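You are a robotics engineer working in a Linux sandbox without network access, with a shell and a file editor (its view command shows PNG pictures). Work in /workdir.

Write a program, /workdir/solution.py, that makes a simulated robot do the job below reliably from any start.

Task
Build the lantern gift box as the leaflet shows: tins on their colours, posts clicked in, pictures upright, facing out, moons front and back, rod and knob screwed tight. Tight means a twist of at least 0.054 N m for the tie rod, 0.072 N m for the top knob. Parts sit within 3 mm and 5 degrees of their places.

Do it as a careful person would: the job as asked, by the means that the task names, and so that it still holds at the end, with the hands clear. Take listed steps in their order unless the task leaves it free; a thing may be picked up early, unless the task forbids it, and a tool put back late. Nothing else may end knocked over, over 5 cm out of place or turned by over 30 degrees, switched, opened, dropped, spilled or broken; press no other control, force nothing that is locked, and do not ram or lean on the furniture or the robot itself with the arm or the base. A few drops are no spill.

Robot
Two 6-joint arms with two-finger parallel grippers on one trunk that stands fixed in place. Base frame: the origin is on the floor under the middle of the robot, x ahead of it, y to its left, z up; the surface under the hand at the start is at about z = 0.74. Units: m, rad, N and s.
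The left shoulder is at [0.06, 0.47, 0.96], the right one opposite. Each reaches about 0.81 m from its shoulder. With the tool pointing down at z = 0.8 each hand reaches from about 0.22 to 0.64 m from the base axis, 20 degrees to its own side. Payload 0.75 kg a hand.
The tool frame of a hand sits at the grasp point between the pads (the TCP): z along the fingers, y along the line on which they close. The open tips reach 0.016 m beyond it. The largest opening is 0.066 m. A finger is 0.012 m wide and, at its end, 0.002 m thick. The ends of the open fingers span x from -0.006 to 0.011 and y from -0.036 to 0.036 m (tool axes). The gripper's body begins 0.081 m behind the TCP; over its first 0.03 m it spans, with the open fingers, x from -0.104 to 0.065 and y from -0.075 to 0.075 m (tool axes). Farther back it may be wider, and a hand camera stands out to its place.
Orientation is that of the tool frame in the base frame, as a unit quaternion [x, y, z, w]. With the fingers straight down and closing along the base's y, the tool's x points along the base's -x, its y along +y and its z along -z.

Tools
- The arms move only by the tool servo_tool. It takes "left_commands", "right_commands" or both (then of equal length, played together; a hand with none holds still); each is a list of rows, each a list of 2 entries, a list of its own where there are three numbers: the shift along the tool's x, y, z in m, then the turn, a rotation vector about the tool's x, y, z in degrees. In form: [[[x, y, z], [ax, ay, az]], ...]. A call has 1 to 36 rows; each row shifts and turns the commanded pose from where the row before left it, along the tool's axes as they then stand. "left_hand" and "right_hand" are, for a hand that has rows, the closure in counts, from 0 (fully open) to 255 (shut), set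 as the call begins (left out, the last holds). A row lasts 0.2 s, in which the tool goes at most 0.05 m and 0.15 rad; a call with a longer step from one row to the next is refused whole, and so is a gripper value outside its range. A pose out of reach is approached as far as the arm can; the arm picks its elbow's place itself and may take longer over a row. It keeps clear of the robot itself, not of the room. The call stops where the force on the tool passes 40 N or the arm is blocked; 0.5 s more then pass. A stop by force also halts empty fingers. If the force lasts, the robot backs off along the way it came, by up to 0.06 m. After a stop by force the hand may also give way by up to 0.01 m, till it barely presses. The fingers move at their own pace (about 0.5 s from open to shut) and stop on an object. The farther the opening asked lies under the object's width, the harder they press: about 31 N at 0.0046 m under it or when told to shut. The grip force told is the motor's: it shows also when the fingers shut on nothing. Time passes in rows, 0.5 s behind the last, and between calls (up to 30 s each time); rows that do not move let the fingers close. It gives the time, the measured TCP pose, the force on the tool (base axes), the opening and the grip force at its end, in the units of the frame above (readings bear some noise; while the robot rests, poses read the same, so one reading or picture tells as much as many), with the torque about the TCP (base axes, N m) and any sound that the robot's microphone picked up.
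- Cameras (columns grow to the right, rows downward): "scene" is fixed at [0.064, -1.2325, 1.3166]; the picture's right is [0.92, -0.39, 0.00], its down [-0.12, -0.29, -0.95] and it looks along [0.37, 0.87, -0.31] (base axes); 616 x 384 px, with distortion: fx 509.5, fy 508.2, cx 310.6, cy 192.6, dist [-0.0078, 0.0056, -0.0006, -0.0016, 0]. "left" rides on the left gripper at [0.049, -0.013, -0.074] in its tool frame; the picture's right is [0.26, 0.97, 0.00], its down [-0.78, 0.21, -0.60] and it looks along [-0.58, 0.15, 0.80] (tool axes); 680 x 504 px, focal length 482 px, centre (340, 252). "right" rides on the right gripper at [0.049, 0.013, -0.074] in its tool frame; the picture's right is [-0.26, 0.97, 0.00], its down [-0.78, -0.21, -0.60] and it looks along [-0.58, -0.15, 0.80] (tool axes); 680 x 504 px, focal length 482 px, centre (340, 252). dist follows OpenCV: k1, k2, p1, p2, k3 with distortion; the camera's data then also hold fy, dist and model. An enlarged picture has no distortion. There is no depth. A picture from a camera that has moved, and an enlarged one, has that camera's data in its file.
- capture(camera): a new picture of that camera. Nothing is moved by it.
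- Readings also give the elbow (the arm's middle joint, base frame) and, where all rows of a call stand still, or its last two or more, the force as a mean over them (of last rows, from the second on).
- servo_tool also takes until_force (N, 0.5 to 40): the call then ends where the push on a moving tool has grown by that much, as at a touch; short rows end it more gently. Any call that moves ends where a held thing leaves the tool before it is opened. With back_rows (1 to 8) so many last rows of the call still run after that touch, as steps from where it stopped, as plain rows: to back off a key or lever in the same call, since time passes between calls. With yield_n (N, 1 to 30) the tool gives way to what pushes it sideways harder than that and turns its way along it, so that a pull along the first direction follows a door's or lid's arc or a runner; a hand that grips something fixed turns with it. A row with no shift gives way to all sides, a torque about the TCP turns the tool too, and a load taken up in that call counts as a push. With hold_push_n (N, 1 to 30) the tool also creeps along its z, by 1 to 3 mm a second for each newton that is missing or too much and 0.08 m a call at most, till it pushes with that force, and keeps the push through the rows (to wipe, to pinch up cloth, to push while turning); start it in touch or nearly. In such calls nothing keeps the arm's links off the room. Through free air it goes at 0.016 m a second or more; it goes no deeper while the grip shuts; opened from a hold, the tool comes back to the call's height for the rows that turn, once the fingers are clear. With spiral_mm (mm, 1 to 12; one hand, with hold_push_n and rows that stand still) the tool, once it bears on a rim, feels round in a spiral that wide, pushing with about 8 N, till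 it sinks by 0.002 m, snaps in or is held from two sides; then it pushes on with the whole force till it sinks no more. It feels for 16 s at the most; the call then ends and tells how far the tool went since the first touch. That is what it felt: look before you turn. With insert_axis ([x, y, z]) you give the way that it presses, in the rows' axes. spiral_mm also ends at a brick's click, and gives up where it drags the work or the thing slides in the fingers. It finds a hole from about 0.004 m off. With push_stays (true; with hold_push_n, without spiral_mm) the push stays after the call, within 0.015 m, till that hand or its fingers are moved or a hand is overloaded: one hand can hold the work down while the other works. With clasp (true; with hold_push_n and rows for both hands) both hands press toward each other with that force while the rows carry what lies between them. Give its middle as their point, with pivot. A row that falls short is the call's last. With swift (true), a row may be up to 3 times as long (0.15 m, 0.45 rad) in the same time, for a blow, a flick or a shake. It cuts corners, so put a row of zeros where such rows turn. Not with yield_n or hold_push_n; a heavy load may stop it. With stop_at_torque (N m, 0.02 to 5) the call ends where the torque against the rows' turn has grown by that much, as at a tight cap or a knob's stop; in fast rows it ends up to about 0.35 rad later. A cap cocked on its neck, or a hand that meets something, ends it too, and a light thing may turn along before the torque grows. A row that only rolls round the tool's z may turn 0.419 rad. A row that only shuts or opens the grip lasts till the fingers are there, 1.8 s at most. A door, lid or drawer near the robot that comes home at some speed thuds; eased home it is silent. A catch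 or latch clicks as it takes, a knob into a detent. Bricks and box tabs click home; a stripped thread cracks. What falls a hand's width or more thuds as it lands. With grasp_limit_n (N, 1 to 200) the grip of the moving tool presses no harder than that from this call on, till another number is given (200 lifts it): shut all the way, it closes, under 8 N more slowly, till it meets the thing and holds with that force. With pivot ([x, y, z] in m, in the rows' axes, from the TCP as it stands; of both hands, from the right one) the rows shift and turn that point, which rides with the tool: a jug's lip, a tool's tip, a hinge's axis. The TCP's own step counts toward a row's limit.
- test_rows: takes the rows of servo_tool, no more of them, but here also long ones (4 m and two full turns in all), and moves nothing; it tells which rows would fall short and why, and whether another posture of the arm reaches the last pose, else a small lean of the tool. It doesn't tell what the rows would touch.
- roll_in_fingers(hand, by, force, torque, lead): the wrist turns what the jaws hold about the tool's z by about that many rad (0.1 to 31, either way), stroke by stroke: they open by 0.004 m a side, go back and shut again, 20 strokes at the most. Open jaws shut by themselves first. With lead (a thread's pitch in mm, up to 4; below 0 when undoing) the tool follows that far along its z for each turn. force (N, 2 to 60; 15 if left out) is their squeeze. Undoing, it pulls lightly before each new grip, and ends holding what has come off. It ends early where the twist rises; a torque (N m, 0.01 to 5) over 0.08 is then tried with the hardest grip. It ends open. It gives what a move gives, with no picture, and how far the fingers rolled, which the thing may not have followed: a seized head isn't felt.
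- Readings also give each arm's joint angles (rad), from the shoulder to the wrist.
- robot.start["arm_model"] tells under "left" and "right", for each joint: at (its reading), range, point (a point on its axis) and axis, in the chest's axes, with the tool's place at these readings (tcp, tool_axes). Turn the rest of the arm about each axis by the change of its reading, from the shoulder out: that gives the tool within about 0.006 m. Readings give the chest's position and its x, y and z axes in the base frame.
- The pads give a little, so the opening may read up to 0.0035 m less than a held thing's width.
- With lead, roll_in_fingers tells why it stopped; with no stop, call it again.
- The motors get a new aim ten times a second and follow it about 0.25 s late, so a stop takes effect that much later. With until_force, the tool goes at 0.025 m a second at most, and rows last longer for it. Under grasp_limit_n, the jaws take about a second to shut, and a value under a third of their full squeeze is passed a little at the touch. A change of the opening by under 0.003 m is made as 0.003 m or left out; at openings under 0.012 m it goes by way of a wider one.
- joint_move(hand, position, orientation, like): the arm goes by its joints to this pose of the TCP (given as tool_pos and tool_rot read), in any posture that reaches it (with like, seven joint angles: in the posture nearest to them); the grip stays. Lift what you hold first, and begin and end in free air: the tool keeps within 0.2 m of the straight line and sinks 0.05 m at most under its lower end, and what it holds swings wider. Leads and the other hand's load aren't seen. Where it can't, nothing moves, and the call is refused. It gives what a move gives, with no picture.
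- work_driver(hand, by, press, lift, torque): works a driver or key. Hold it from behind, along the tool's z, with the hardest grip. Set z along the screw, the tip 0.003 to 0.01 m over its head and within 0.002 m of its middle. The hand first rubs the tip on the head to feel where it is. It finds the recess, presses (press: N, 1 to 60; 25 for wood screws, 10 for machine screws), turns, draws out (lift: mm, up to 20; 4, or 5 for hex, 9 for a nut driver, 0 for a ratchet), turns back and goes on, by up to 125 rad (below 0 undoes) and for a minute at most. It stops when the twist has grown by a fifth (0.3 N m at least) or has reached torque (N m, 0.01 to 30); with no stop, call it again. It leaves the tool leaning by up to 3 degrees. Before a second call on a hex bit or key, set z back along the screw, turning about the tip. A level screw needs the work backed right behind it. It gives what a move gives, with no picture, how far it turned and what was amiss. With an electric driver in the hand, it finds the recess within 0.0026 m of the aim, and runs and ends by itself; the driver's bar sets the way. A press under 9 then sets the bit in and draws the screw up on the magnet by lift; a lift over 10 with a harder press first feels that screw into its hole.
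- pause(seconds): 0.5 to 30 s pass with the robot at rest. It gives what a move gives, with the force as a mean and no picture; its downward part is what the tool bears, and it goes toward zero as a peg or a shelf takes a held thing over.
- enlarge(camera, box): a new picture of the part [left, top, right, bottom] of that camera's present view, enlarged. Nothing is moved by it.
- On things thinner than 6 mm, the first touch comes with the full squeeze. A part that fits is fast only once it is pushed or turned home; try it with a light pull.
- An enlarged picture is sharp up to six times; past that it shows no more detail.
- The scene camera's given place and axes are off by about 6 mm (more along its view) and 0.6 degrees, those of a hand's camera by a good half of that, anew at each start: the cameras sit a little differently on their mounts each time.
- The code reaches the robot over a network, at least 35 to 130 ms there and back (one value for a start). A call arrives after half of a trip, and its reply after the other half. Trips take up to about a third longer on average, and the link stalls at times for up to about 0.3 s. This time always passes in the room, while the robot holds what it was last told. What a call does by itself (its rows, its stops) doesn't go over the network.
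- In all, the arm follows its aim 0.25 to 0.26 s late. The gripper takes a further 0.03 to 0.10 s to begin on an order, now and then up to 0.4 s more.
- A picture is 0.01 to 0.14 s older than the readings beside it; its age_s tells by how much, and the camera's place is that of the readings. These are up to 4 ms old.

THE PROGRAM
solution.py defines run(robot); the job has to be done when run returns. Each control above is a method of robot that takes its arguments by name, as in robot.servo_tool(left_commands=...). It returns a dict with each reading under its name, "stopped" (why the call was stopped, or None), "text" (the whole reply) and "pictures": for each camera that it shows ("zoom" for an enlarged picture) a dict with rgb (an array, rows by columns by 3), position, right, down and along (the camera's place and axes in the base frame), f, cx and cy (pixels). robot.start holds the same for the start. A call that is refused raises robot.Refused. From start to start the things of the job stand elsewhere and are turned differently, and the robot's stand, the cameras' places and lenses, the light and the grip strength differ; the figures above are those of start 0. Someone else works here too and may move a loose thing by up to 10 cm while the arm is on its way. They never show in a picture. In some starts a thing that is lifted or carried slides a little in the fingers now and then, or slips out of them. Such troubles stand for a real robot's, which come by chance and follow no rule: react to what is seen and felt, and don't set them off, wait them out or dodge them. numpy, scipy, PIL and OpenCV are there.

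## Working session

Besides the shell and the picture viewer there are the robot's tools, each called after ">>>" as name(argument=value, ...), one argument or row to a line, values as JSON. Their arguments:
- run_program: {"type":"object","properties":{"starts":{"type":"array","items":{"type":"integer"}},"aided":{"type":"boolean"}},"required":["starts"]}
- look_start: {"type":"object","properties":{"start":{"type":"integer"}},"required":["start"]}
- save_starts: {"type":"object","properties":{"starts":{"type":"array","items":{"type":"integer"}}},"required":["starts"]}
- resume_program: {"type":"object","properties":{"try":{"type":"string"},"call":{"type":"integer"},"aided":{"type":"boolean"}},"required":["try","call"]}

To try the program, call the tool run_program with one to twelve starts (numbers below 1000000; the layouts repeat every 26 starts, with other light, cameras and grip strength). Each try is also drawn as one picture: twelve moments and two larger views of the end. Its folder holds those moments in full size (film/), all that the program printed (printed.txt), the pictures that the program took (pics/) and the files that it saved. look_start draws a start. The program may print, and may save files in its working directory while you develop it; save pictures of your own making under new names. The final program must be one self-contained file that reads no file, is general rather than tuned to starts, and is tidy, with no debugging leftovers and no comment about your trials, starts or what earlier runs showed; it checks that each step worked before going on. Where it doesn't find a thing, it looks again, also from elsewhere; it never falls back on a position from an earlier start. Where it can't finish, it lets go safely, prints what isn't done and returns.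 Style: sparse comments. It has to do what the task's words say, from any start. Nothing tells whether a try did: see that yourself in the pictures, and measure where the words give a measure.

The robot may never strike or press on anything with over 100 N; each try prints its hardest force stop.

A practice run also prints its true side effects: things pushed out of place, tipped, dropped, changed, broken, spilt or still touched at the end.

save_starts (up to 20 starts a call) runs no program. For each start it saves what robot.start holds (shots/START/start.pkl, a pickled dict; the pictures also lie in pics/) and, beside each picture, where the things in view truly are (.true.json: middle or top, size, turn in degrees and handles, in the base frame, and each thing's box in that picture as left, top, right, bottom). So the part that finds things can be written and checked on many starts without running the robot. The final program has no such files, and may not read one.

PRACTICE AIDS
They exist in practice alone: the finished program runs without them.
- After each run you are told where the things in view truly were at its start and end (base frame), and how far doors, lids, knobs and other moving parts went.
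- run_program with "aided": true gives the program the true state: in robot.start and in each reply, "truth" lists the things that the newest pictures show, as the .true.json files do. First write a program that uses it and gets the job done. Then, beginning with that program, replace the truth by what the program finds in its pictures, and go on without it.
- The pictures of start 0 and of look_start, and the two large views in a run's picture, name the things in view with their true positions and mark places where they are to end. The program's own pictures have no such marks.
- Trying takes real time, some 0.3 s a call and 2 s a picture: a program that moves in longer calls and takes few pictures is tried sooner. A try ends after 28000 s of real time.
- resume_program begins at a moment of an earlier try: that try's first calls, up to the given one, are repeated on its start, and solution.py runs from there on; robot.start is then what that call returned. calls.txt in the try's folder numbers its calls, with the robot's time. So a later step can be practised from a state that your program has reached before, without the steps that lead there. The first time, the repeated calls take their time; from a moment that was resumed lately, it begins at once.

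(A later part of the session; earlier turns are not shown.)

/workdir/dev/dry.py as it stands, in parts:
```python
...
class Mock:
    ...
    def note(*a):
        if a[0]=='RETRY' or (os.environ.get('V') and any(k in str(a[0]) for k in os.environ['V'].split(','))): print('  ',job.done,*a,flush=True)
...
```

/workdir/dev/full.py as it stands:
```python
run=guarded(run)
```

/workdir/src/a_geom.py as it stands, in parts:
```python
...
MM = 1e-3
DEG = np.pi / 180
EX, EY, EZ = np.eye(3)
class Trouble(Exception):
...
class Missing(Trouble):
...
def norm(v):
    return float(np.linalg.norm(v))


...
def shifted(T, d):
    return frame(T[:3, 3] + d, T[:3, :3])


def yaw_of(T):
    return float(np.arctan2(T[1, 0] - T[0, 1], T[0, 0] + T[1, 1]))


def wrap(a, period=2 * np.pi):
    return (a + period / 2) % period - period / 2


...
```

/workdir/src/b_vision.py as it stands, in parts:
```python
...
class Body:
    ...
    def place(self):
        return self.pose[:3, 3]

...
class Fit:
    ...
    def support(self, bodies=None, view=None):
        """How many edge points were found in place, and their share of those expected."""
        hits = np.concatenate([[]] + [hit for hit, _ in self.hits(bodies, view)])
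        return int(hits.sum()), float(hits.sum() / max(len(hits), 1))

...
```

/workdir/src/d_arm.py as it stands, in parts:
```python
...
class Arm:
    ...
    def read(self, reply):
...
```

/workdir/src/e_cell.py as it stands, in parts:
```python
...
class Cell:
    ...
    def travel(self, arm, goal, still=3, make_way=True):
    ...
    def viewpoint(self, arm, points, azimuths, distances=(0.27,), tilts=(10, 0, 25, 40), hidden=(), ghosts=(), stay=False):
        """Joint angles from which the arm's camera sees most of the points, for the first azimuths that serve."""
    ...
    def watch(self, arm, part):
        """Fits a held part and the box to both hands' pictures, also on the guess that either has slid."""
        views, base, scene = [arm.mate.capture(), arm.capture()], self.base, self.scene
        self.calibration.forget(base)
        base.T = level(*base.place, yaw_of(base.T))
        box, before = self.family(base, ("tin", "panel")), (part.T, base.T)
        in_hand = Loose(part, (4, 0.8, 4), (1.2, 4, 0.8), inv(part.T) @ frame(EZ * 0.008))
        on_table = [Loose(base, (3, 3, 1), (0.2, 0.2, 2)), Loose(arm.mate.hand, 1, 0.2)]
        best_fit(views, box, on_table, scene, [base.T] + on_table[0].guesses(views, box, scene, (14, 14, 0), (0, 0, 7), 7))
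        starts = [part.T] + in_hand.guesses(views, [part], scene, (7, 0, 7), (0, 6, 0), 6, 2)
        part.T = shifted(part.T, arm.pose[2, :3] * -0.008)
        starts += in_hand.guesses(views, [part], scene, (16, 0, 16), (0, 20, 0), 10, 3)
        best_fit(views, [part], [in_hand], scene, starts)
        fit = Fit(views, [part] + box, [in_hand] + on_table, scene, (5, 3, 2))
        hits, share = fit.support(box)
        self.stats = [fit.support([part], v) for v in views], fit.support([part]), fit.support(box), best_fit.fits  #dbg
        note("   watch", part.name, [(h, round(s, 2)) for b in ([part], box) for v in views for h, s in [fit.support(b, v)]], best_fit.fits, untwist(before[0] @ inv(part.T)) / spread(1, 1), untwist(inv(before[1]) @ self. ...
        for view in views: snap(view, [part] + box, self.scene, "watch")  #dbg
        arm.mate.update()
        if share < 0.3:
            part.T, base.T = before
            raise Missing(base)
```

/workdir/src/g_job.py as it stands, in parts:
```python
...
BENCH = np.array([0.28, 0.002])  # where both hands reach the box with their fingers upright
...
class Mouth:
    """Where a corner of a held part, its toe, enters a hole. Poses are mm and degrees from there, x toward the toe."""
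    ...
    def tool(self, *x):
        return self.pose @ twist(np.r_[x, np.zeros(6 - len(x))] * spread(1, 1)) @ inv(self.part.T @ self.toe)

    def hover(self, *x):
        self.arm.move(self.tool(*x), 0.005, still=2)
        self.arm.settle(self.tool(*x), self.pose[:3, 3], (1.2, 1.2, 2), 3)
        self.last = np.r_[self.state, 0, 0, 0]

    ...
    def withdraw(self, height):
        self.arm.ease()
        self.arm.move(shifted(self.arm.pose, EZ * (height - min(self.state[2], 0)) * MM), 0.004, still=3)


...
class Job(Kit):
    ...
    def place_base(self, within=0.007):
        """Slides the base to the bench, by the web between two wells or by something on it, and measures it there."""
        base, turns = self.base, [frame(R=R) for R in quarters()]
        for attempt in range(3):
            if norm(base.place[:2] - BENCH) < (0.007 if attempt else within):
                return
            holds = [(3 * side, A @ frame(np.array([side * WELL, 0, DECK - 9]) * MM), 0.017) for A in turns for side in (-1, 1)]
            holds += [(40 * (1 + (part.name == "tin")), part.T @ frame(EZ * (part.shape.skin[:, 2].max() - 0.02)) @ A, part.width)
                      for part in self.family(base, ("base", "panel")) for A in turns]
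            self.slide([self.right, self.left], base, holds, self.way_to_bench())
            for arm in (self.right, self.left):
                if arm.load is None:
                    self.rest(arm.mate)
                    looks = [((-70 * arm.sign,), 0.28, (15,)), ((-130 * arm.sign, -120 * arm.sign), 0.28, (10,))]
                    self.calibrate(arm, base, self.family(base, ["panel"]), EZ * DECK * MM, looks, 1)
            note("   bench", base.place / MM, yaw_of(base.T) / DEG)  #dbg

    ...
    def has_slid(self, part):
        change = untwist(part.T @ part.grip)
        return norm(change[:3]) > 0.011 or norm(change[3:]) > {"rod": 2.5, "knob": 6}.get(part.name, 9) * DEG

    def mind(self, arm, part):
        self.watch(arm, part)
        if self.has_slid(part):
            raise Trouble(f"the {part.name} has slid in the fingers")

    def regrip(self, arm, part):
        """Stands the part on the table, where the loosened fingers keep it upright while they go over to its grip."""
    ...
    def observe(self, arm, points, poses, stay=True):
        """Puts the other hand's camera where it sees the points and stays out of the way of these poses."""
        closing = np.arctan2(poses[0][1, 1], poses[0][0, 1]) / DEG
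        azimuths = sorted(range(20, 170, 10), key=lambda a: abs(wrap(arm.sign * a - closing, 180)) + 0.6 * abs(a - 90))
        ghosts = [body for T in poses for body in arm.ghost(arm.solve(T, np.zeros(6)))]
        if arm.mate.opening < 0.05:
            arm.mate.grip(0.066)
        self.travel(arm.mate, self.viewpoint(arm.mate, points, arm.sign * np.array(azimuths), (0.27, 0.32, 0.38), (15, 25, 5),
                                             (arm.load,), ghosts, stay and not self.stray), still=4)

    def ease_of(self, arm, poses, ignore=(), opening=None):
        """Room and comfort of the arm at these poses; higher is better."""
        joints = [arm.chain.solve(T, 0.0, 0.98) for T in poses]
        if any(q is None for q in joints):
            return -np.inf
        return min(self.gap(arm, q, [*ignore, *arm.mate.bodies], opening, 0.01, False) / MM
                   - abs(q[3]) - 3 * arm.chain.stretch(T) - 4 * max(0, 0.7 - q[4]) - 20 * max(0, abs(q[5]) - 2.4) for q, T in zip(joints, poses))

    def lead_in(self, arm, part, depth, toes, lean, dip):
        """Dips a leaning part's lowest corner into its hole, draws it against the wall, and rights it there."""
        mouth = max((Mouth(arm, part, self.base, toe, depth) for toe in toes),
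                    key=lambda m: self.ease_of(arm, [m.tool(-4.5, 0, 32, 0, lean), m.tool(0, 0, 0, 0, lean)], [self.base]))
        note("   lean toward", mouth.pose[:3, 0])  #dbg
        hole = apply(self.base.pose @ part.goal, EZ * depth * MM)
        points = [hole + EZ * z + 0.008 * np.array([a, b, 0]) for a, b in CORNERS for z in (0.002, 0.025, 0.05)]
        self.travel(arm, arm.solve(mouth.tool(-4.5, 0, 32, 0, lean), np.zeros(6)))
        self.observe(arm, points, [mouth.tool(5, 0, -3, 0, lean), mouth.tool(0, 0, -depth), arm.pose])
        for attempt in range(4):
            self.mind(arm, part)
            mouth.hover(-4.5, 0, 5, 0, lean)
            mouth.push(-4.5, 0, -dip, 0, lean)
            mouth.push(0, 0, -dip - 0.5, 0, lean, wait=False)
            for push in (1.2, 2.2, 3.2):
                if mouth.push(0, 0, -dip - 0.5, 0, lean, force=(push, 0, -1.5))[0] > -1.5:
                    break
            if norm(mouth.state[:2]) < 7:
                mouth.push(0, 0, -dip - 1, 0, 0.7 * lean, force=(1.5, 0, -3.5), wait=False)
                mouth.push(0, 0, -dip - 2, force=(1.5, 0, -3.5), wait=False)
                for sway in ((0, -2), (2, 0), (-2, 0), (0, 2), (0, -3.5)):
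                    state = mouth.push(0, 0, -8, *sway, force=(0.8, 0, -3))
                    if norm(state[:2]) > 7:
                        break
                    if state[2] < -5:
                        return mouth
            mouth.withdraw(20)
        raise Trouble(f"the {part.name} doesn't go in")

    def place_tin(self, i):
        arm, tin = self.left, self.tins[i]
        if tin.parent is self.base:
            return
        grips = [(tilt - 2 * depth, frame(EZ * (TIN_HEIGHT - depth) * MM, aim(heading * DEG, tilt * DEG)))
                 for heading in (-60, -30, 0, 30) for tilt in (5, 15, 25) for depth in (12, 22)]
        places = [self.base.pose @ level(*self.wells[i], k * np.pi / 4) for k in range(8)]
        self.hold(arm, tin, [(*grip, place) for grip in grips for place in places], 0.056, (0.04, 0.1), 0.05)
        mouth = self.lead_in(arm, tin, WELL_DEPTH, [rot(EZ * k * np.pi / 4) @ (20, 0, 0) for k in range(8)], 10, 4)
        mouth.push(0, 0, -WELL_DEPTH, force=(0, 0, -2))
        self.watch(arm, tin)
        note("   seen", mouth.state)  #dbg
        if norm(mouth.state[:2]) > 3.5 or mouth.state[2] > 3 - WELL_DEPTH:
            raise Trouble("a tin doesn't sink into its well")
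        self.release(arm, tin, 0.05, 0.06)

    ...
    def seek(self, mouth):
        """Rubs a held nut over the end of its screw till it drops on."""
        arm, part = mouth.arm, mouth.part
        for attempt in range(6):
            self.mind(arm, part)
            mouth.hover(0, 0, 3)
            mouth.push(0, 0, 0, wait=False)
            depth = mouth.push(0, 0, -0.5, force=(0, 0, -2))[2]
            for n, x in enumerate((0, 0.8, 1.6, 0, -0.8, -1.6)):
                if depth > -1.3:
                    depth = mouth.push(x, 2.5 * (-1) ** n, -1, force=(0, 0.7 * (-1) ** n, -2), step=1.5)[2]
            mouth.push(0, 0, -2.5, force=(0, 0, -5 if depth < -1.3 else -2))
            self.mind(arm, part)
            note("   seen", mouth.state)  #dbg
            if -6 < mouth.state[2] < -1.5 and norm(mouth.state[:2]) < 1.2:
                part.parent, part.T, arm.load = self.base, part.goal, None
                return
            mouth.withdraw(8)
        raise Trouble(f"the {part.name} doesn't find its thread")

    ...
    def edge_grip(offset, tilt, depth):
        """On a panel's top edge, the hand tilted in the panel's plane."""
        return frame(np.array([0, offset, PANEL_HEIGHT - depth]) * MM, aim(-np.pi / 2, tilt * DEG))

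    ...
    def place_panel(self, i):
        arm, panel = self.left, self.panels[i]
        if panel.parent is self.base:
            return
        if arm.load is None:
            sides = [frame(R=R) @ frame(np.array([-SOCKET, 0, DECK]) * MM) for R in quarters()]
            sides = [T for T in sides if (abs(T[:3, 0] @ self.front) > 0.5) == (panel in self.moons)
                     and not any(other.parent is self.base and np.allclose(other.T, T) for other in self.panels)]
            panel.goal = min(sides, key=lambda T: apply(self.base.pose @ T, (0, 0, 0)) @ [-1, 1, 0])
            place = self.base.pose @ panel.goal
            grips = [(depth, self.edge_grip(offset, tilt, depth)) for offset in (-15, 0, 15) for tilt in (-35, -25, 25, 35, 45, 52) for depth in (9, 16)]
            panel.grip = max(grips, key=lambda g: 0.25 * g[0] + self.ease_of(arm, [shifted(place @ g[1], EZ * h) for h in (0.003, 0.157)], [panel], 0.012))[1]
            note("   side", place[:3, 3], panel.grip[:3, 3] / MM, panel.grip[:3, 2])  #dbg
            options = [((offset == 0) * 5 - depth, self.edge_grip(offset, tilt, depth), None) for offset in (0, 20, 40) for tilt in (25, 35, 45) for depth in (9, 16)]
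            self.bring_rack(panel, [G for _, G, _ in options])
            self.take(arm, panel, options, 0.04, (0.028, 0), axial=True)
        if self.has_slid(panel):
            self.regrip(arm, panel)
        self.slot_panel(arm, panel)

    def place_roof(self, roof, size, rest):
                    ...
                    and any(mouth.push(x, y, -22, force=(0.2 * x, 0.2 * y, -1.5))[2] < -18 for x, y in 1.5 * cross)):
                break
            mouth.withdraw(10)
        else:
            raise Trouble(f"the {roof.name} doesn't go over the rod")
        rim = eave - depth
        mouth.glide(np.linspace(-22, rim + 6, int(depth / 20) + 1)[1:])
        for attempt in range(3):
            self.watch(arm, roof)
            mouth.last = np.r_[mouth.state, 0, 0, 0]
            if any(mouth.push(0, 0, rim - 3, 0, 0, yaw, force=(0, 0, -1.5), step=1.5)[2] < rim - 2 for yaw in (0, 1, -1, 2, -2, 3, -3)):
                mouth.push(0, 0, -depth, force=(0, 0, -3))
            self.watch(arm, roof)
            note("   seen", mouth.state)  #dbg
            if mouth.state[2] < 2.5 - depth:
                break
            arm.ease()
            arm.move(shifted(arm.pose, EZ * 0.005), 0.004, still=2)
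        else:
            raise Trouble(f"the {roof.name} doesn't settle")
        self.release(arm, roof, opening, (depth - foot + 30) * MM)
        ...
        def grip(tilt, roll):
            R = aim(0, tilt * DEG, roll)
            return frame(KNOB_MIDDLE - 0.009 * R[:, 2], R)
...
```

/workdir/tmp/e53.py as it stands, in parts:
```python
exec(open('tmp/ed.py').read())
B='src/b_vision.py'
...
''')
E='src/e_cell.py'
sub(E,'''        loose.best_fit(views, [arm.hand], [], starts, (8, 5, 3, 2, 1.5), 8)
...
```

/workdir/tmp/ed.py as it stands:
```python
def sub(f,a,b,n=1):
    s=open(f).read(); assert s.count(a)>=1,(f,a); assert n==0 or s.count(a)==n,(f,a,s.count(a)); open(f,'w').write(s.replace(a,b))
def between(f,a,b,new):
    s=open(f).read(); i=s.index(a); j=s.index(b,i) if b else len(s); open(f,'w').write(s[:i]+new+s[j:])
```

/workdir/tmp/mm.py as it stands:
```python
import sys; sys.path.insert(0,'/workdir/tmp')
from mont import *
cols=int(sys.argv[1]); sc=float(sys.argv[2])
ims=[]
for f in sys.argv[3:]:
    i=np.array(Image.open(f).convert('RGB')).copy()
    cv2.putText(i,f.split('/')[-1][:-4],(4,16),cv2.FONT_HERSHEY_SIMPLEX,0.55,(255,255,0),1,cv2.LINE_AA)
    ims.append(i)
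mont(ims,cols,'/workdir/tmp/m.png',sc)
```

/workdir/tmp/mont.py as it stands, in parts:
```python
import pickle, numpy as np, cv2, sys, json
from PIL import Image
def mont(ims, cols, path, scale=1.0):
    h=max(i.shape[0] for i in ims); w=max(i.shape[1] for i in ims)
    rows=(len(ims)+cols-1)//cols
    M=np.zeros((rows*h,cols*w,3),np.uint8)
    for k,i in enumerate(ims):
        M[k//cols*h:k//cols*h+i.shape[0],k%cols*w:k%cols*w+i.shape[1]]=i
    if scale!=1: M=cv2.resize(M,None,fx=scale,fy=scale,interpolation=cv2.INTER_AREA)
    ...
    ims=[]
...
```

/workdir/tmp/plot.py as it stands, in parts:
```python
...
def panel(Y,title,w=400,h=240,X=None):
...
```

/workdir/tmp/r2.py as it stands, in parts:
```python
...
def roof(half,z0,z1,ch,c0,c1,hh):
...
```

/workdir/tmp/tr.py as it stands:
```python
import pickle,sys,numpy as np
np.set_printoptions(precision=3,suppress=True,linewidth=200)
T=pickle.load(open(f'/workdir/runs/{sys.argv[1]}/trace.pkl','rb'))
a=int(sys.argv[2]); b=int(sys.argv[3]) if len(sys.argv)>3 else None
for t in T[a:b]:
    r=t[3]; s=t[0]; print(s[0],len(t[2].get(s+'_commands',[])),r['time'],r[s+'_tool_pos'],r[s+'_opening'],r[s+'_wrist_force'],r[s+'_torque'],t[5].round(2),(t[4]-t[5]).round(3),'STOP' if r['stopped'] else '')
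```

```bash
cd /workdir && ls runs/049_start60 | grep -E "s08[5-9]" ; python tmp/tr.py 049_start60 866 884 | cut -c1-200; python tmp/mm.py 4 0.6 runs/049_start60/s0876* runs/049_start60/s0892*
```

```text
s0851_154_take.jpg
s0864_155_knob.jpg
s0864_156_knob.jpg
s0867_157_take.jpg
s0876_158_watch.jpg
s0876_159_watch.jpg
s0892_160_watch.jpg
s0892_161_watch.jpg
s0896_162_watch.jpg
s0896_163_watch.jpg
r 5 1918.2 [0.2753, 0.016, 1.0164] 0.0268 [6.2, 17.3, 1.8] [0.24, 0.18, 0.04] [ 1.17  0.62  0.8  -0.04  1.66  1.17] [-0.     0.054 -0.079  0.031  0.064  0.006] 
r 2 1919.1 [0.2753, 0.0171, 1.0155] 0.0268 [-5.1, -9.9, -6.2] [-0.12, -0.14, -0.01] [ 1.17  0.63  0.79 -0.04  1.67  1.16] [-0.016 -0.005 -0.006  0.019  0.04  -0.002] 
r 3 1921.4 [0.2754, 0.0176, 1.0157] 0.0268 [2.0, 6.8, 0.2] [-0.27, -0.03, -0.03] [ 1.17  0.63  0.78 -0.04  1.67  1.16] [-0.016  0.03  -0.032  0.026  0.044 -0.003] 
r 6 1923.2 [0.2749, 0.0167, 1.0283] 0.0268 [-4.2, -9.8, -3.2] [0.08, 0.02, -0.08] [ 1.17  0.64  0.71 -0.04  1.73  1.16] [-0.011 -0.     0.045  0.026 -0.019 -0.002] 
r 4 1925.5 [0.2773, 0.0171, 1.0215] 0.0268 [6.6, 14.2, 3.1] [-0.06, 0.07, 0.09] [ 1.17  0.63  0.76 -0.05  1.69  1.16] [-0.011  0.037 -0.071  0.036  0.075 -0.007] 
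r 3 1926.7 [0.2772, 0.017, 1.0229] 0.0268 [5.9, 13.8, 2.3] [0.0, 0.01, 0.11] [ 1.17  0.63  0.76 -0.05  1.69  1.17] [-0.002  0.005 -0.018  0.022  0.033  0.004] 
r 3 1927.9 [0.2735, 0.017, 1.024] 0.0268 [6.3, 11.8, 1.4] [0.04, 0.01, 0.08] [ 1.18  0.62  0.76 -0.05  1.69  1.17] [-0.005  0.008 -0.025  0.023  0.04   0.003] 
r 3 1929.1 [0.2744, 0.015, 1.0244] 0.0268 [-1.5, -2.6, -2.6] [-0.01, 0.04, -0.05] [ 1.18  0.62  0.76 -0.06  1.7   1.17] [-0.     0.009 -0.025  0.03   0.034  0.006] 
r 4 1930.5 [0.2739, 0.0178, 1.0196] 0.0268 [-0.5, -1.8, 0.6] [-0.12, -0.03, -0.08] [ 1.18  0.63  0.77 -0.05  1.68  1.17] [-0.009  0.025 -0.045  0.018  0.057 -0.001] 
r 3 1931.7 [0.2744, 0.0191, 1.0175] 0.0268 [-3.9, -13.3, -4.4] [0.02, -0.13, 0.09] [ 1.18  0.64  0.76 -0.05  1.69  1.18] [-0.013  0.018 -0.002  0.029  0.026 -0.007] 
r 2 1932.7 [0.2752, 0.0178, 1.0157] 0.0268 [6.8, 15.0, 4.0] [-0.33, 0.08, -0.1] [ 1.17  0.63  0.79 -0.05  1.67  1.18] [ 0.002  0.044 -0.064  0.036  0.056  0.003] 
r 3 1935.1 [0.2753, 0.0179, 1.0156] 0.0268 [4.2, 11.1, 4.4] [-0.35, 0.14, 0.07] [ 1.17  0.63  0.79 -0.05  1.66  1.17] [-0.012  0.008 -0.023  0.029  0.041 -0.006] 
r 7 1937.0 [0.2746, 0.0169, 1.0296] 0.0268 [-4.2, -10.9, -4.5] [0.07, -0.01, 0.0] [ 1.18  0.64  0.72 -0.05  1.72  1.18] [-0.005  0.009  0.033  0.03  -0.014  0.003] 
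r 4 1939.8 [0.2737, 0.0192, 1.0213] 0.0268 [5.4, 12.4, 2.3] [-0.07, 0.06, -0.03] [ 1.19  0.63  0.77 -0.07  1.68  1.18] [-0.016  0.042 -0.083  0.049  0.083 -0.003] 
r 3 1940.9 [0.2749, 0.0168, 1.0228] 0.0268 [3.8, 9.9, 0.8] [0.09, 0.07, -0.06] [ 1.19  0.62  0.78 -0.08  1.67  1.17] [-0.002  0.015 -0.032  0.032  0.039 -0.002] 
r 4 1942.3 [0.2736, 0.0164, 1.0195] 0.0268 [-0.9, -1.7, 0.2] [-0.06, -0.07, 0.06] [ 1.19  0.62  0.79 -0.08  1.67  1.18] [-0.011  0.012 -0.044  0.021  0.05  -0.01 ] 
r 3 1943.5 [0.2736, 0.0189, 1.0188] 0.0268 [-3.7, -11.3, -4.4] [0.06, 0.01, -0.04] [ 1.19  0.63  0.77 -0.08  1.68  1.18] [-0.017  0.019  0.     0.031  0.028 -0.001] 
r 5 1945.1 [0.2742, 0.0166, 1.0173] 0.0268 [3.8, 13.0, -0.4] [0.11, 0.0, -0.04] [ 1.19  0.62  0.8  -0.08  1.66  1.17] [ 0.001  0.049 -0.066  0.034  0.055  0.009] 
```

View /workdir/tmp/m.png

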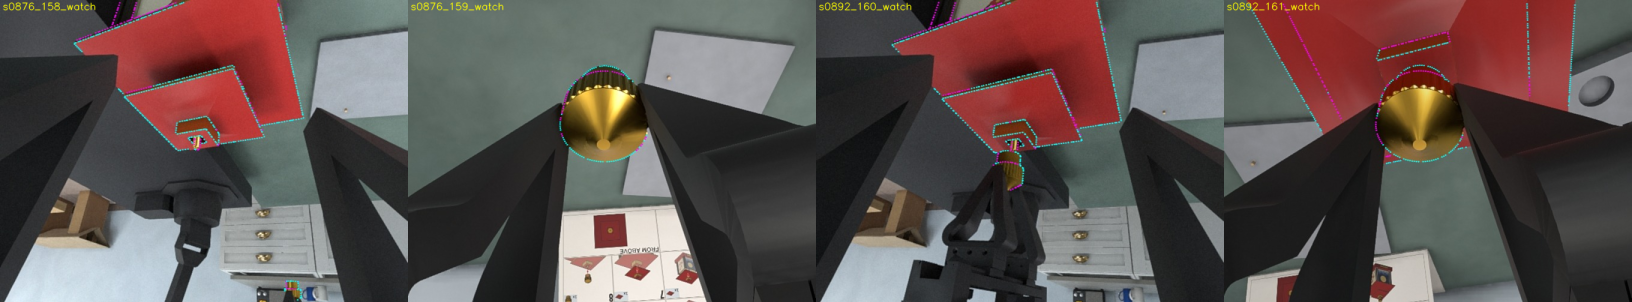

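```bash
cd /workdir && grep -h RETRY runs/049_start{40,50,51,56,59,60,63,67,68}/log.txt | cut -c1-160; echo; grep -n -B14 "no free way" runs/049_start60/log.txt | cut -c1-170 | head -50
```

```text
[506] RETRY the panel has slid in the fingers ['place_panel:2056', 'slot_panel:2022', 'mind:1778']
[562] RETRY the panel isn't where it was ['place_panel:2053', 'take:1755', 'grasp:1736', 'confirm:1470']
[573] RETRY the panel isn't where it was ['place_panel:2053', 'take:1755', 'grasp:1736', 'confirm:1470']
[584] RETRY the panel isn't where it was ['place_panel:2053', 'take:1755', 'grasp:1736', 'confirm:1470']
[295] RETRY the post doesn't go in ['place_post:1884', 'lead_in:1856']
[302] RETRY the post has slid in the fingers ['place_post:1884', 'lead_in:1839', 'mind:1778']
[621] RETRY a panel doesn't find its grooves ['place_panel:2056', 'slot_panel:2027']
[177] RETRY no free way for the left arm ['place_tin:1866', 'lead_in:1836', 'travel:1129']
[759] RETRY the large roof slipped from the fingers ['place_roof:2068', 'hold:1766', 'take:1758', 'move:909', 'follow:877', 'send:853', 'call:844']
[970] RETRY the knob doesn't find its thread ['place_knob:2149', 'seek:1936']
[1033] RETRY the knob has slid in the fingers ['place_knob:2149', 'seek:1930', 'mind:1778']
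[293] RETRY the post doesn't go in ['place_post:1884', 'lead_in:1856']
[784] RETRY the knob isn't where it was ['place_knob:2138']

157-[159]       push [ 0.  0. -8.  0. -2.  0.] [ 0.8  0.  -3. ] -> [  3.1    2.06 -12.23   0.24  -2.45  -0.12] [-3.8  5.5  0.7]
158-[160]       push [  0.   0. -14.   0.   0.   0.] [ 0.  0. -2.] -> [  0.91  -0.36 -14.29  -0.04  -0.27   0.11] [ 3.2 -6.8  2.1]
159-[162]    watch tin [(58, 0.48739495798319327), (190, 0.625), (411, 0.9625292740046838), (128, 0.8533333333333334)] 0 [1.52] [ 0.07 -0.11 -0.06 -0.19 -0.12  0.02] [ 1.
160-[162]    seen [ -0.45  -0.67 -14.29   0.18  -0.08  -0.13]
161-[166]    seated tin (143, 0.77) [ 0.62 -0.04 -0.5  -0.64  0.34  0.  ] [-0.85  0.19 -0.24  0.06  0.1   0.16]
162-[166] SAVED step7 real 228
163-[166] STEP 7 the white tin
164-[166]    choose tin (-13, 7.0, 132) pick z [ 0.09 -0.   -1.  ] at [ 0.  0. 72.]
165-[169]    rack 0 (782, 0.8708240534521158) [ 0.08 -0.24  0.48 -0.02  0.01 -0.04]
166-[169]    confirm tin (156, 0.8210526315789474) [-0.28  0.01  0.6   0.02  0.24 -0.  ]
167-[172]       settle 3 [-0.48  2.22 -1.88] [0.39 0.46 0.39]
168-[174]       settle 1 [ 0.06  0.03 -2.1 ] [0.01 0.04 0.02]
169-[175]    gripped 38.8 [ 0.9   0.58 -0.04 -0.12  0.28  0.1 ]
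170-[176]    lean toward [ 0.71 -0.71 -0.  ]
171:[177] RETRY no free way for the left arm ['place_tin:1866', 'lead_in:1836', 'travel:1129']
```

```bash
cd /workdir && for s in 56 67; do echo == $s; grep -B48 "doesn't go in" runs/049_start$s/log.txt | grep -E "push|watch|lean|RETRY" | sed -E 's/watch post.*\] ([0-9]) \[[^]]*\]/watch/; s/  +/ /g' | cut -c1-130 | head -34; done
```

```text
== 56
[227] watch [ 1.14 -0.26 -0.36 -0.28 -0.3 -0.93] [ 1.03 -0.85 -0.73 0.01 0.07 -0.01]
[232] push [-4.5 0. -2.4 0. 15. 0. ] [0. 0. 0.] -> [-5.01 -2.13 2.61 -0.46 15. 0.02] [ 0.4 -1.6 2.1]
[233] push [ 0. 0. -2.9 0. 15. 0. ] [ 1.2 0. -1.5] -> [ 2.42 1.19 -0.96 0.15 14.41 -0.44] [-7.2 8.2 3.2]
[234] push [ 0. 0. -8. 0. -2. 0.] [ 0.8 0. -3. ] -> [ 3.49 2.27 -8.24 0.14 -3.01 -0.16] [-3.6 5. 1.8]
[235] push [ 0. 0. -14. 0. 0. 0.] [ 0. 0. -8.] -> [ 0.83 1.25 -12.97 0.31 0.17 0.57] [ 2.5 -3.5 9.1]
[236] push [ 0. 0. -14. 0. 0. 0.] [ 0. 0. -13.] -> [ 1.48 2. -13.28 0.45 0.09 0.31] [-0.7 2.2 12.9]
[237] push [ 0. 0. -14. 0. 0. 0.] [ 0. 0. -18.] -> [ 1.83 2.19 -14.07 0.41 -0.36 0.3 ] [ 0.1 -3. 15.9]
[248] lean toward [-0.7 0.72 0. ]
[254] watch [ 0.3 -0.18 -0.48 -0.26 -0.63 -0.13] [ 0.07 0.94 0.48 -0.07 -0.07 0.48]
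[258] push [-4.5 0. -2.4 0. 15. 0. ] [0. 0. 0.] -> [-8.11 2.69 0.03 0.31 15.58 -0.16] [-0.2 -2.4 2.9]
[259] push [ 0. 0. -2.9 0. 15. 0. ] [ 1.2 0. -1.5] -> [-0.97 1.13 -2.79 0.32 14.89 0.39] [ 2.2 -1.6 3.9]
[260] push [ 0. 0. -8. 0. -2. 0.] [ 0.8 0. -3. ] -> [-0.45 2.97 0.2 0.88 -1.45 -0.37] [-2.5 8.4 8.6]
[261] push [ 0. 0. -8. 2. 0. 0.] [ 0.8 0. -3. ] -> [-2.61 4.26 -0.22 2.88 0.76 -0.23] [ 1.3 -6.2 6.2]
[262] push [ 0. 0. -8. -2. 0. 0.] [ 0.8 0. -3. ] -> [-2.67 3.27 -0.23 -1.25 0.83 -0.28] [-1.4 9.6 7.2]
[263] push [ 0. 0. -8. 0. 2. 0.] [ 0.8 0. -3. ] -> [-3.07 3.57 -0.64 0.91 2.7 -0.08] [ 0.9 -8.7 6. ]
[264] push [ 0. 0. -8. 0. -3.5 0. ] [ 0.8 0. -3. ] -> [-2.73 4.27 0.38 0.94 -2.63 -0.53] [-2.7 9.4 7.5]
[268] watch [-0.22 0.07 0.93 0.45 -1.38 -0.52] [ 0.05 -0.3 0.42 -0.03 -0.05 -0.15]
[271] push [-4.5 0. -2.4 0. 15. 0. ] [0. 0. 0.] -> [-5.03 0.49 -0.22 -0. 15.32 0.22] [ 0.1 -0.7 2.8]
[272] push [ 0. 0. -2.9 0. 15. 0. ] [ 1.2 0. -1.5] -> [ 2.9 0.28 -3.33 -0.04 14.42 0.57] [ 1.2 -2.6 5.4]
[273] push [ 0. 0. -8. 0. -2. 0.] [ 0.8 0. -3. ] -> [ 7.56 -2.92 -10.96 -0.32 -3.25 0.14] [-2.6 11.2 -0.2]
[277] watch [-0.4 0.1 -0.17 0.77 4.14 -0.06] [-0.37 0.3 -0.33 -0.02 -0.05 0.07]
[280] push [-4.5 0. -2.4 0. 15. 0. ] [0. 0. 0.] -> [-4.56 -1.52 -1.1 0.23 15.16 0. ] [ 0.5 -1.5 2.1]
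[281] push [ 0. 0. -2.9 0. 15. 0. ] [ 1.2 0. -1.5] -> [ 1.04 -1.84 -2.78 0.06 14.68 0.06] [ 2.4 -4.6 6.6]
[282] push [ 0. 0. -8. 0. -2. 0.] [ 0.8 0. -3. ] -> [ 6.05 -4.36 -11.62 -0.16 -3.17 -0.23] [-3.8 12.2 -1.1]
[286] watch [-0.27 -0.07 -0.44 -0.17 4.79 -0.15] [ 0. -0.5 0.03 -0.05 -0.06 -0.01]
[291] push [-4.5 0. -2.4 0. 15. 0. ] [0. 0. 0.] -> [-3.12 -1.1 -2.39 -0.35 14.79 -0.19] [0. 1.5 3.9]
[292] push [ 0. 0. -2.9 0. 15. 0. ] [ 1.2 0. -1.5] -> [ 4.18 -2.77 -6.59 -0.45 14.12 0.06] [1.5 0.4 0.2]
[293] push [ 0. 0. -8. 0. -2. 0.] [ 0.8 0. -3. ] -> [ 6.29 -3.94 -11.73 -0.09 -3.28 -0.3 ] [-3.6 14. -0.2]
[295] RETRY the post doesn't go in ['place_post:1884', 'lead_in:1856']
== 67
[228] lean toward [0.7 0.71 0. ]
[232] watch [ 0.65 0.18 0.38 0.34 -0.56 -0.82] [ 0.3 0.54 -0.35 0.22 -0.15 -0.04]
[237] push [-4.5 0. -2.4 0. 15. 0. ] [0. 0. 0.] -> [-5.05 -2.99 2.44 -0.83 15.08 -0.17] [ 0.2 -0.4 1.9]
[238] push [ 0. 0. -2.9 0. 15. 0. ] [ 1.2 0. -1.5] -> [ 5.24 -2.7 0.3 -0.65 14.24 -0.42] [-1.7 0.8 4.2]
[239] push [ 0. 0. -8. 0. -2. 0.] [ 0.8 0. -3. ] -> [ 5.96 -3.43 0.81 -0.76 -2.92 -0.63] [-5. 10.9 7. ]
[240] push [ 0. 0. -8. 2. 0. 0.] [ 0.8 0. -3. ] -> [ 5.17 -3.97 0.32 1.04 -0.38 -0.2 ] [-5.5 9.8 5.2]
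[241] push [ 0. 0. -8. -2. 0. 0.] [ 0.8 0. -3. ] -> [ 4.93 -4.16 0.41 -2.96 -0.77 -0.32] [ 6.3 -7.9 4.7]
[242] push [ 0. 0. -8. 0. 2. 0.] [ 0.8 0. -3. ] -> [ 3.44 -2.28 0.2 -0.64 1.6 -0.11] [-5.3 8.1 5.8]
[243] push [ 0. 0. -8. 0. -3.5 0. ] [ 0.8 0. -3. ] -> [ 3.04 -2.49 0.71 -0.59 -3.96 -0.38] [-5.2 11.6 5.7]
[247] watch [ 0.23 -0.15 0.41 -0.97 -1.32 -0.04] [-0.25 0.04 -0.63 0.13 -0.12 -0.21]
[252] push [-4.5 0. -2.4 0. 15. 0. ] [0. 0. 0.] -> [-4.51 -1.33 -0.15 -0.43 15.04 -0.15] [ 2.3 -0.7 4.1]
[253] push [ 0. 0. -2.9 0. 15. 0. ] [ 1.2 0. -1.5] -> [-0.47 -1.47 -0.81 -0.43 14.9 -0.46] [-0.7 -2. 5.4]
[254] push [ 0. 0. -8. 0. -2. 0.] [ 0.8 0. -3. ] -> [ 0.62 -3.39 1.25 -1.05 -2.6 -0.86] [-6.1 10.5 10.2]
[255] push [ 0. 0. -8. 2. 0. 0.] [ 0.8 0. -3. ] -> [-0.17 -3.92 0.89 1.03 -0.17 -0.41] [-5.5 9.2 7.6]
[256] push [ 0. 0. -8. -2. 0. 0.] [ 0.8 0. -3. ] -> [-0.29 -3.91 0.98 -3.05 -0.05 -0.45] [ 3.3 -7.3 6.4]
[257] push [ 0. 0. -8. 0. 2. 0.] [ 0.8 0. -3. ] -> [-0.5 -3.3 0.73 -0.85 2.13 -0.33] [-6.1 6.9 8.2]
[258] push [ 0. 0. -8. 0. -3.5 0. ] [ 0.8 0. -3. ] -> [-0.39 -3.27 1.65 -0.94 -3.7 -0.52] [-5.3 8.2 9.8]
[262] watch [ 0.12 -0.15 -0.21 -0.74 -0.85 0.18] [-0.11 -0.07 -0.44 0.07 -0.12 0.03]
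[267] push [-4.5 0. -2.4 0. 15. 0. ] [0. 0. 0.] -> [-4.28 -2.47 -0.33 -0.31 15.22 0.19] [ 1.3 -0.4 5.6]
[268] push [ 0. 0. -2.9 0. 15. 0. ] [ 1.2 0. -1.5] -> [-2.5 -2.02 -0.59 -0.59 15.11 -0.32] [-0.5 -3. 6.8]
[269] push [ 0. 0. -2.9 0. 15. 0. ] [ 2.2 0. -1.5] -> [ 0.83 -0.07 -1.75 -0.22 14.37 -0.72] [-5.4 3.5 6.1]
[270] push [ 0. 0. -8. 0. -2. 0.] [ 0.8 0. -3. ] -> [-0.72 -4.51 0.9 -1.06 -2.57 -0.67] [-6.9 9.2 9.9]
[271] push [ 0. 0. -8. 2. 0. 0.] [ 0.8 0. -3. ] -> [-1.47 -4.42 0.5 1.06 0.08 -0.27] [-6.4 7. 9.3]
[272] push [ 0. 0. -8. -2. 0. 0.] [ 0.8 0. -3. ] -> [-1.43 -4.69 0.6 -2.86 0.11 -0.43] [ 2.5 -7.9 6.6]
[273] push [ 0. 0. -8. 0. 2. 0.] [ 0.8 0. -3. ] -> [-1.4 -4.09 0.25 -0.78 1.85 -0.52] [-5.8 6.9 8.7]
[274] push [ 0. 0. -8. 0. -3.5 0. ] [ 0.8 0. -3. ] -> [-1.64 -4.84 1.28 -0.91 -3.72 -0.56] [-5.5 9.3 9.6]
[278] watch [ 0.07 -0.08 0.37 -0.37 0.11 0.26] [-0.23 0.06 -0.01 0.1 -0.07 0.07]
[283] push [-4.5 0. -2.4 0. 15. 0. ] [0. 0. 0.] -> [-5.62 -0.88 -0.54 0.06 15.3 -0.05] [ 0. -0.7 2.8]
[284] push [ 0. 0. -2.9 0. 15. 0. ] [ 1.2 0. -1.5] -> [-4.11 -0.34 -0.91 -0.21 14.96 -0.45] [-0.4 -2.7 8.8]
[285] push [ 0. 0. -2.9 0. 15. 0. ] [ 2.2 0. -1.5] -> [-3.11 0.01 -1.29 -0.16 14.76 -0.62] [-2. -3.5 9.2]
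[286] push [ 0. 0. -2.9 0. 15. 0. ] [ 3.2 0. -1.5] -> [ 0.27 0.19 -2.03 -0.17 14.1 -0.91] [ 0.5 -4.6 10.5]
[287] push [ 0. 0. -8. 0. -2. 0.] [ 0.8 0. -3. ] -> [-0.1 -1.99 0.4 -0.8 -2.34 -0.67] [-5. 9.7 10.9]
[288] push [ 0. 0. -8. 2. 0. 0.] [ 0.8 0. -3. ] -> [-1.53 -2.65 -0.4 1.26 -0.09 -0.26] [-5.3 7.1 9.8]
[289] push [ 0. 0. -8. -2. 0. 0.] [ 0.8 0. -3. ] -> [-1.55 -2.51 -0.49 -2.57 -0.07 -0.29] [ 1.9 -7.2 8. ]
```

```bash
cd /workdir && cat > /tmp/e3.py <<'EOF'
exec(open('tmp/ed.py').read())
G='src/g_job.py'
sub(G,'''if -6 < mouth.state[2] < -1.5 and norm(mouth.state[:2]) < 1.2:''','''if -6 < mouth.state[2] < -1.8 and norm(mouth.state[:2]) < 2.5:''')
sub(G,'''        self.travel(arm.mate, self.viewpoint(arm.mate, points, arm.sign * np.array(azimuths), (0.27, 0.32, 0.38), (15, 25, 5),
                                             (arm.load,), ghosts, stay and not self.stray), still=4)
''','''        waiting = arm.q
        self.travel(arm.mate, self.viewpoint(arm.mate, points, arm.sign * np.array(azimuths), (0.27, 0.32, 0.38), (15, 25, 5),
                                             (arm.load,), ghosts, stay and not self.stray), still=4)
        if np.abs(arm.q - waiting).max() > 0.05:
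            self.travel(arm, waiting, make_way=False)
''')
between(G,'''        mouth = max((Mouth(arm, part, self.base, toe, depth) for toe in toes),''','''        note("   lean toward"''','''        mouth = max((Mouth(arm, part, self.base, toe, depth) for toe in toes),
                    key=lambda m: self.ease_of(arm, [m.tool(-4.5, 0, 32, 0, lean), m.tool(0, 0, 0, 0, lean)], [self.base])
                    + 0.1 * self.stray * self.dice.uniform())
''')
between(G,'''        for attempt in range(4):
            self.mind(arm, part)
            mouth.hover(-4.5''','''    def place_tin''','''        aside = 0.0
        for attempt in range(4):
            self.mind(arm, part)
            mouth.hover(-4.5, 0, 5, 0, lean)
            mouth.push(-4.5, 0, -dip, 0, lean)
            mouth.push(0, 0, -dip - 0.5, 0, lean, wait=False)
            for push in (1.2, 2.2, 3.2):
                if mouth.push(0, 0, -dip - 0.5, 0, lean, force=(push, 0, -1.5))[0] > -1.5:
                    break
            if norm(mouth.state[:2]) < 7:
                mouth.push(0, 0, -dip - 1, 0, 0.7 * lean, force=(1.5, 0, -3.5), wait=False)
                mouth.push(0, aside, -dip - 2, force=(1.5, 0, -3.5), wait=False)
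                for sway in ((0, -2), (2, 0), (-2, 0), (0, 2), (0, -3.5)):
                    state = mouth.push(0, aside, -8, *sway, force=(0.8, 0, -3))
                    if norm(state[:2]) > 10:
                        break
                    if state[2] < -5:
                        return mouth
                    aside = np.clip(aside - 0.25 * state[1], -4, 4)
            mouth.withdraw(20)
        raise Trouble(f"the {part.name} doesn't go in")

''')
sub(G,'''            self.watch(arm, roof)
            mouth.last = np.r_[mouth.state, 0, 0, 0]
''','''            self.watch(arm, roof)
            if mouth.state[2] > rim + 16:
                raise Trouble(f"the {roof.name} sticks on the rod")
            mouth.last = np.r_[mouth.state, 0, 0, 0]
''')
# panel grip chosen anew if the base has turned
between(G,'''            place = self.base.pose @ panel.goal
            grips =''','''            options = [((offset == 0)''','''            panel.grip = None
''')
sub(G,'''        if self.has_slid(panel):
            self.regrip(arm, panel)
        self.slot_panel''','''        place = self.base.pose @ panel.goal

        def ease(G):
            return self.ease_of(arm, [shifted(place @ G, EZ * h) for h in (0.003, 0.157)], [panel], 0.012)
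        if panel.grip is None or ease(panel.grip) == -np.inf:
            grips = [(depth, self.edge_grip(offset, tilt, depth)) for offset in (-15, 0, 15) for tilt in (-35, -25, 25, 35, 45, 52) for depth in (9, 16)]
            panel.grip = max(grips, key=lambda g: 0.25 * g[0] + ease(g[1]))[1]
        note("   side", place[:3, 3], panel.grip[:3, 3] / MM, panel.grip[:3, 2])  #dbg
        if self.has_slid(panel):
            self.regrip(arm, panel)
        self.slot_panel''')
sub(G,'''    def mind(self, arm, part):
        self.watch(arm, part)
''','''    def mind(self, arm, part):
        if self.watch(arm, part) < 0.35:
            raise Trouble(f"the {part.name} doesn't show in the fingers")
''')
sub('src/e_cell.py','''            part.T, base.T = before
            raise Missing(base)
''','''            part.T, base.T = before
            raise Missing(base)
        return fit.support([part])[1]
''')
sub('src/e_cell.py','''also on the guess that either has slid."""''','''also on the guess that either has slid; gives how well the part fits."""''')
sub(G,'''            if norm(base.place[:2] - BENCH) < (0.007 if attempt else within):''','''            if norm(base.place[:2] - BENCH) < (0.007 if attempt else within) and abs(wrap(yaw_of(base.T), np.pi / 2)) < 7 * DEG:''')
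EOF
python /tmp/e3.py && python build.py dev/aided.py dev/full.py && cat dev/dry.py | head -80; sed -n '/def place_panel/,/self.slot_panel/p' src/g_job.py
```

```text
# kinematic dry run: python dev/dry.py LAYOUT...
import sys,os,glob,json,pickle,time,traceback
os.environ['OMP_NUM_THREADS']=os.environ['OPENBLAS_NUM_THREADS']='1'
os.makedirs('/workdir/tmp/dry%d'%os.getpid(),exist_ok=True); os.chdir('/workdir/tmp/dry%d'%os.getpid())
exec(compile(open(os.environ.get('SOL','/workdir/solution.py')).read(),'/workdir/solution.py','exec'))
class Mock:
    class Refused(Exception): pass
    def __init__(s,n):
        s.start=pickle.load(open(f'/workdir/shots/{n}/start.pkl','rb')); s.n=n
        s.chain={k:Chain(s.start,k) for k in('left','right')}
        s.q={k:np.array(s.start[k+'_joint angles'])[JOINTS] for k in s.chain}
        s.open={k:.066 for k in s.chain}; s.time=0; s.width=0.02
        T={}
        for f in glob.glob(f'/workdir/shots/{n}/pics/*.true.json'):
            d=json.load(open(f)); d=d if isinstance(d,list) else d.get('things',d)
            for t in d: T[(t['name'],tuple(t['centre']))]=t
        s.start['truth']=list(T.values())
    def servo_tool(s,**a):
        for k in s.chain:
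            if k+'_commands' in a:
                T=s.chain[k].pose(s.q[k])
                for d,r in a[k+'_commands']:
                    T=T@frame(d,rot(np.array(r)*DEG)); c=s.chain[k]
                    lim=c.limits; c.limits=lim+[-.2,.2]; q=c.solve(T,s.q[k][5],1.0); c.limits=lim
                    if q is not None: s.q[k]=q
                s.time+=.2*len(a[k+'_commands'])+.5
            if k+'_hand' in a: s.open[k]=(1-a[k+'_hand']/255)*.066 or s.width
        r={'stopped':None,'text':'heard: snap'}
        for k,c in s.chain.items():
            T=c.pose(s.q[k]); q7=np.zeros(7); q7[JOINTS]=s.q[k]
            r.update({k+'_tool_pos':T[:3,3],k+'_tool_rot':Rotation.from_matrix(T[:3,:3]).as_quat(),k+'_joint angles':q7,k+'_wrist_force':np.zeros(3),k+'_torque':np.zeros(3),k+'_opening':s.open[k]})
        return r
FRICTION*=1e-3
Arm.strain=lambda s,f,at:np.linalg.solve(s.chain.jacobian(s.q,at),np.r_[f*[1e-4,1e-4,5e-4],0,0,0])
save=snap=lambda *a:None
Arm.capture=lambda s,keep=False:None
Kit.confirm=Kit.seated=lambda s,*a,**k:True
Cell.watch=Cell.measure_mount=lambda s,*a,**k:None
Cell.sight=lambda s,*a,**k:True
Calibration.solve=lambda s:None
_grasp=Job.grasp
def grasp(s,arm,part,*a,**k):
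    arm.robot.width=part.width-.0005
    return _grasp(s,arm,part,*a,**k)
Job.grasp=grasp
_slide=Job.slide
def slide(s,arms,body,*a):
    arms[0].robot.width=.017 if body is s.base else .025
    return _slide(s,arms,body,*a)
Job.slide=slide
def screw(s,arm,part,*a):
    arm.grip(part.width+.02)
    arm.roll(-2.7-arm.wound); arm.roll(2.7-arm.wound)
    arm.move(shifted(arm.pose, EZ * (part.shape.skin[:, 2].max() + 0.025 - part.grip[2, 3])), 0.015, still=0)
Job.screw=screw
def layout(job,robot):
    g=lambda n:truths(robot,n)
    b=g('lantern base')[0]; job.base.T=level(*b['centre'][:2],.742,b['yaw']*DEG)
    posts=np.array([t['centre'] for t in g('corner post')]+[g('tie rod')[0]['centre']]); yaw=(g('tie rod')[0]['yaw']+90)*DEG
    c=np.array(g('tie rod')[0]['centre'])-rot(EZ*yaw)@(0,.104,0)
    job.rack.T=level(c[0],c[1],.74,yaw)
    for r in job.roofs:
        b=g(r.name)[0]; r.T=level(*b['centre'][:2],.749,b['yaw']*DEG)
    job.things=[job.base,job.rack,job.rod]+job.tins+job.posts+job.panels+job.roofs
    job.tins=job.tins[::-1]; job.moons=[job.panels[1],job.panels[3]]
    w=np.array(square(WELL,DECK-WELL_DEPTH))*MM; job.wells=w[[3,2,1,0]]; job.front=unit((job.wells[0]+job.wells[1])*[1,1,0])
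    rng=np.random.default_rng(robot.n)
    job.knob.T=frame((job.roofs[0].place[0]-.14,job.roofs[0].place[1]-.11,.749))
def discover(job,arm,body,yaws,region,hidden=()):
    job.rest(arm.mate); m=middle_of(region,.05)
    job.look(arm,m,arm.heading(m)+np.array([0,15,-15,35,-35]),(.42,.37,.3),(0,10,20),[*hidden,*job.family(body)])
    if job.done<2: layout(job,job.left.robot)
Kit.discover=discover
def survey(job):
    layout(job,job.left.robot); job.rest(job.right)
Kit.survey_rack=survey
Kit.orient_base=lambda s:None
Kit.find_roofs=lambda s,r:next(s.tray_views())
Kit.find_knob=lambda s:s.things.append(s.knob)
if __name__=='__main__':
    def place_panel(self, i):
        arm, panel = self.left, self.panels[i]
        if panel.parent is self.base:
            return
        if arm.load is None:
            sides = [frame(R=R) @ frame(np.array([-SOCKET, 0, DECK]) * MM) for R in quarters()]
            sides = [T for T in sides if (abs(T[:3, 0] @ self.front) > 0.5) == (panel in self.moons)
                     and not any(other.parent is self.base and np.allclose(other.T, T) for other in self.panels)]
            panel.goal = min(sides, key=lambda T: apply(self.base.pose @ T, (0, 0, 0)) @ [-1, 1, 0])
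            panel.grip = None
            options = [((offset == 0) * 5 - depth, self.edge_grip(offset, tilt, depth), None) for offset in (0, 20, 40) for tilt in (25, 35, 45) for depth in (9, 16)]
            self.bring_rack(panel, [G for _, G, _ in options])
            self.take(arm, panel, options, 0.04, (0.028, 0), axial=True)
        place = self.base.pose @ panel.goal

        def ease(G):
            return self.ease_of(arm, [shifted(place @ G, EZ * h) for h in (0.003, 0.157)], [panel], 0.012)
        if panel.grip is None or ease(panel.grip) == -np.inf:
            grips = [(depth, self.edge_grip(offset, tilt, depth)) for offset in (-15, 0, 15) for tilt in (-35, -25, 25, 35, 45, 52) for depth in (9, 16)]
            panel.grip = max(grips, key=lambda g: 0.25 * g[0] + ease(g[1]))[1]
        note("   side", place[:3, 3], panel.grip[:3, 3] / MM, panel.grip[:3, 2])  #dbg
        if self.has_slid(panel):
            self.regrip(arm, panel)
        self.slot_panel(arm, panel)
```

```bash
cd /workdir && sed -i 's/^Cell.watch=Cell.measure_mount=lambda s,\*a,\*\*k:None/Cell.watch=Cell.measure_mount=lambda s,*a,**k:1.0/' dev/dry.py && (V=hold python dev/dry.py 5 3 > tmp/o0.txt 2>&1 & V=hold python dev/dry.py 25 11 > tmp/o1.txt 2>&1; wait; tail -n 20 tmp/o0.txt tmp/o1.txt | cut -c1-200)
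```

```text
==> tmp/o0.txt <==
   3    hold right [ -0.   -33.19  34.86] [ 0.    0.5  -0.87]
   15    hold left [-74.2   68.    34.46] [ 0.17  0.   -0.98]
   20    hold left [-74.2   68.    34.46] [ 0.17  0.   -0.98]
5 done 21 788 38
   3    hold right [-28.2    0.    35.46] [ 0.17  0.   -0.98]
   15    hold left [-74.2   68.    34.46] [ 0.17  0.   -0.98]
   20    hold left [-74.2   68.    34.46] [ 0.17  0.   -0.98]
3 done 21 783 40

==> tmp/o1.txt <==
   3    hold right [-33.19   0.    34.86] [ 0.5   0.   -0.87]
   15    hold left [-74.2   68.    34.46] [ 0.17  0.   -0.98]
   20    hold left [-74.2   68.    34.46] [ 0.17  0.   -0.98]
25 done 21 803 36
   3    hold right [30.72 -0.   35.38] [-0.34  0.   -0.94]
   15    hold left [-74.2   68.    34.46] [ 0.17  0.   -0.98]
   20    hold left [-74.2   68.    34.46] [ 0.17  0.   -0.98]
11 done 21 800 50
```

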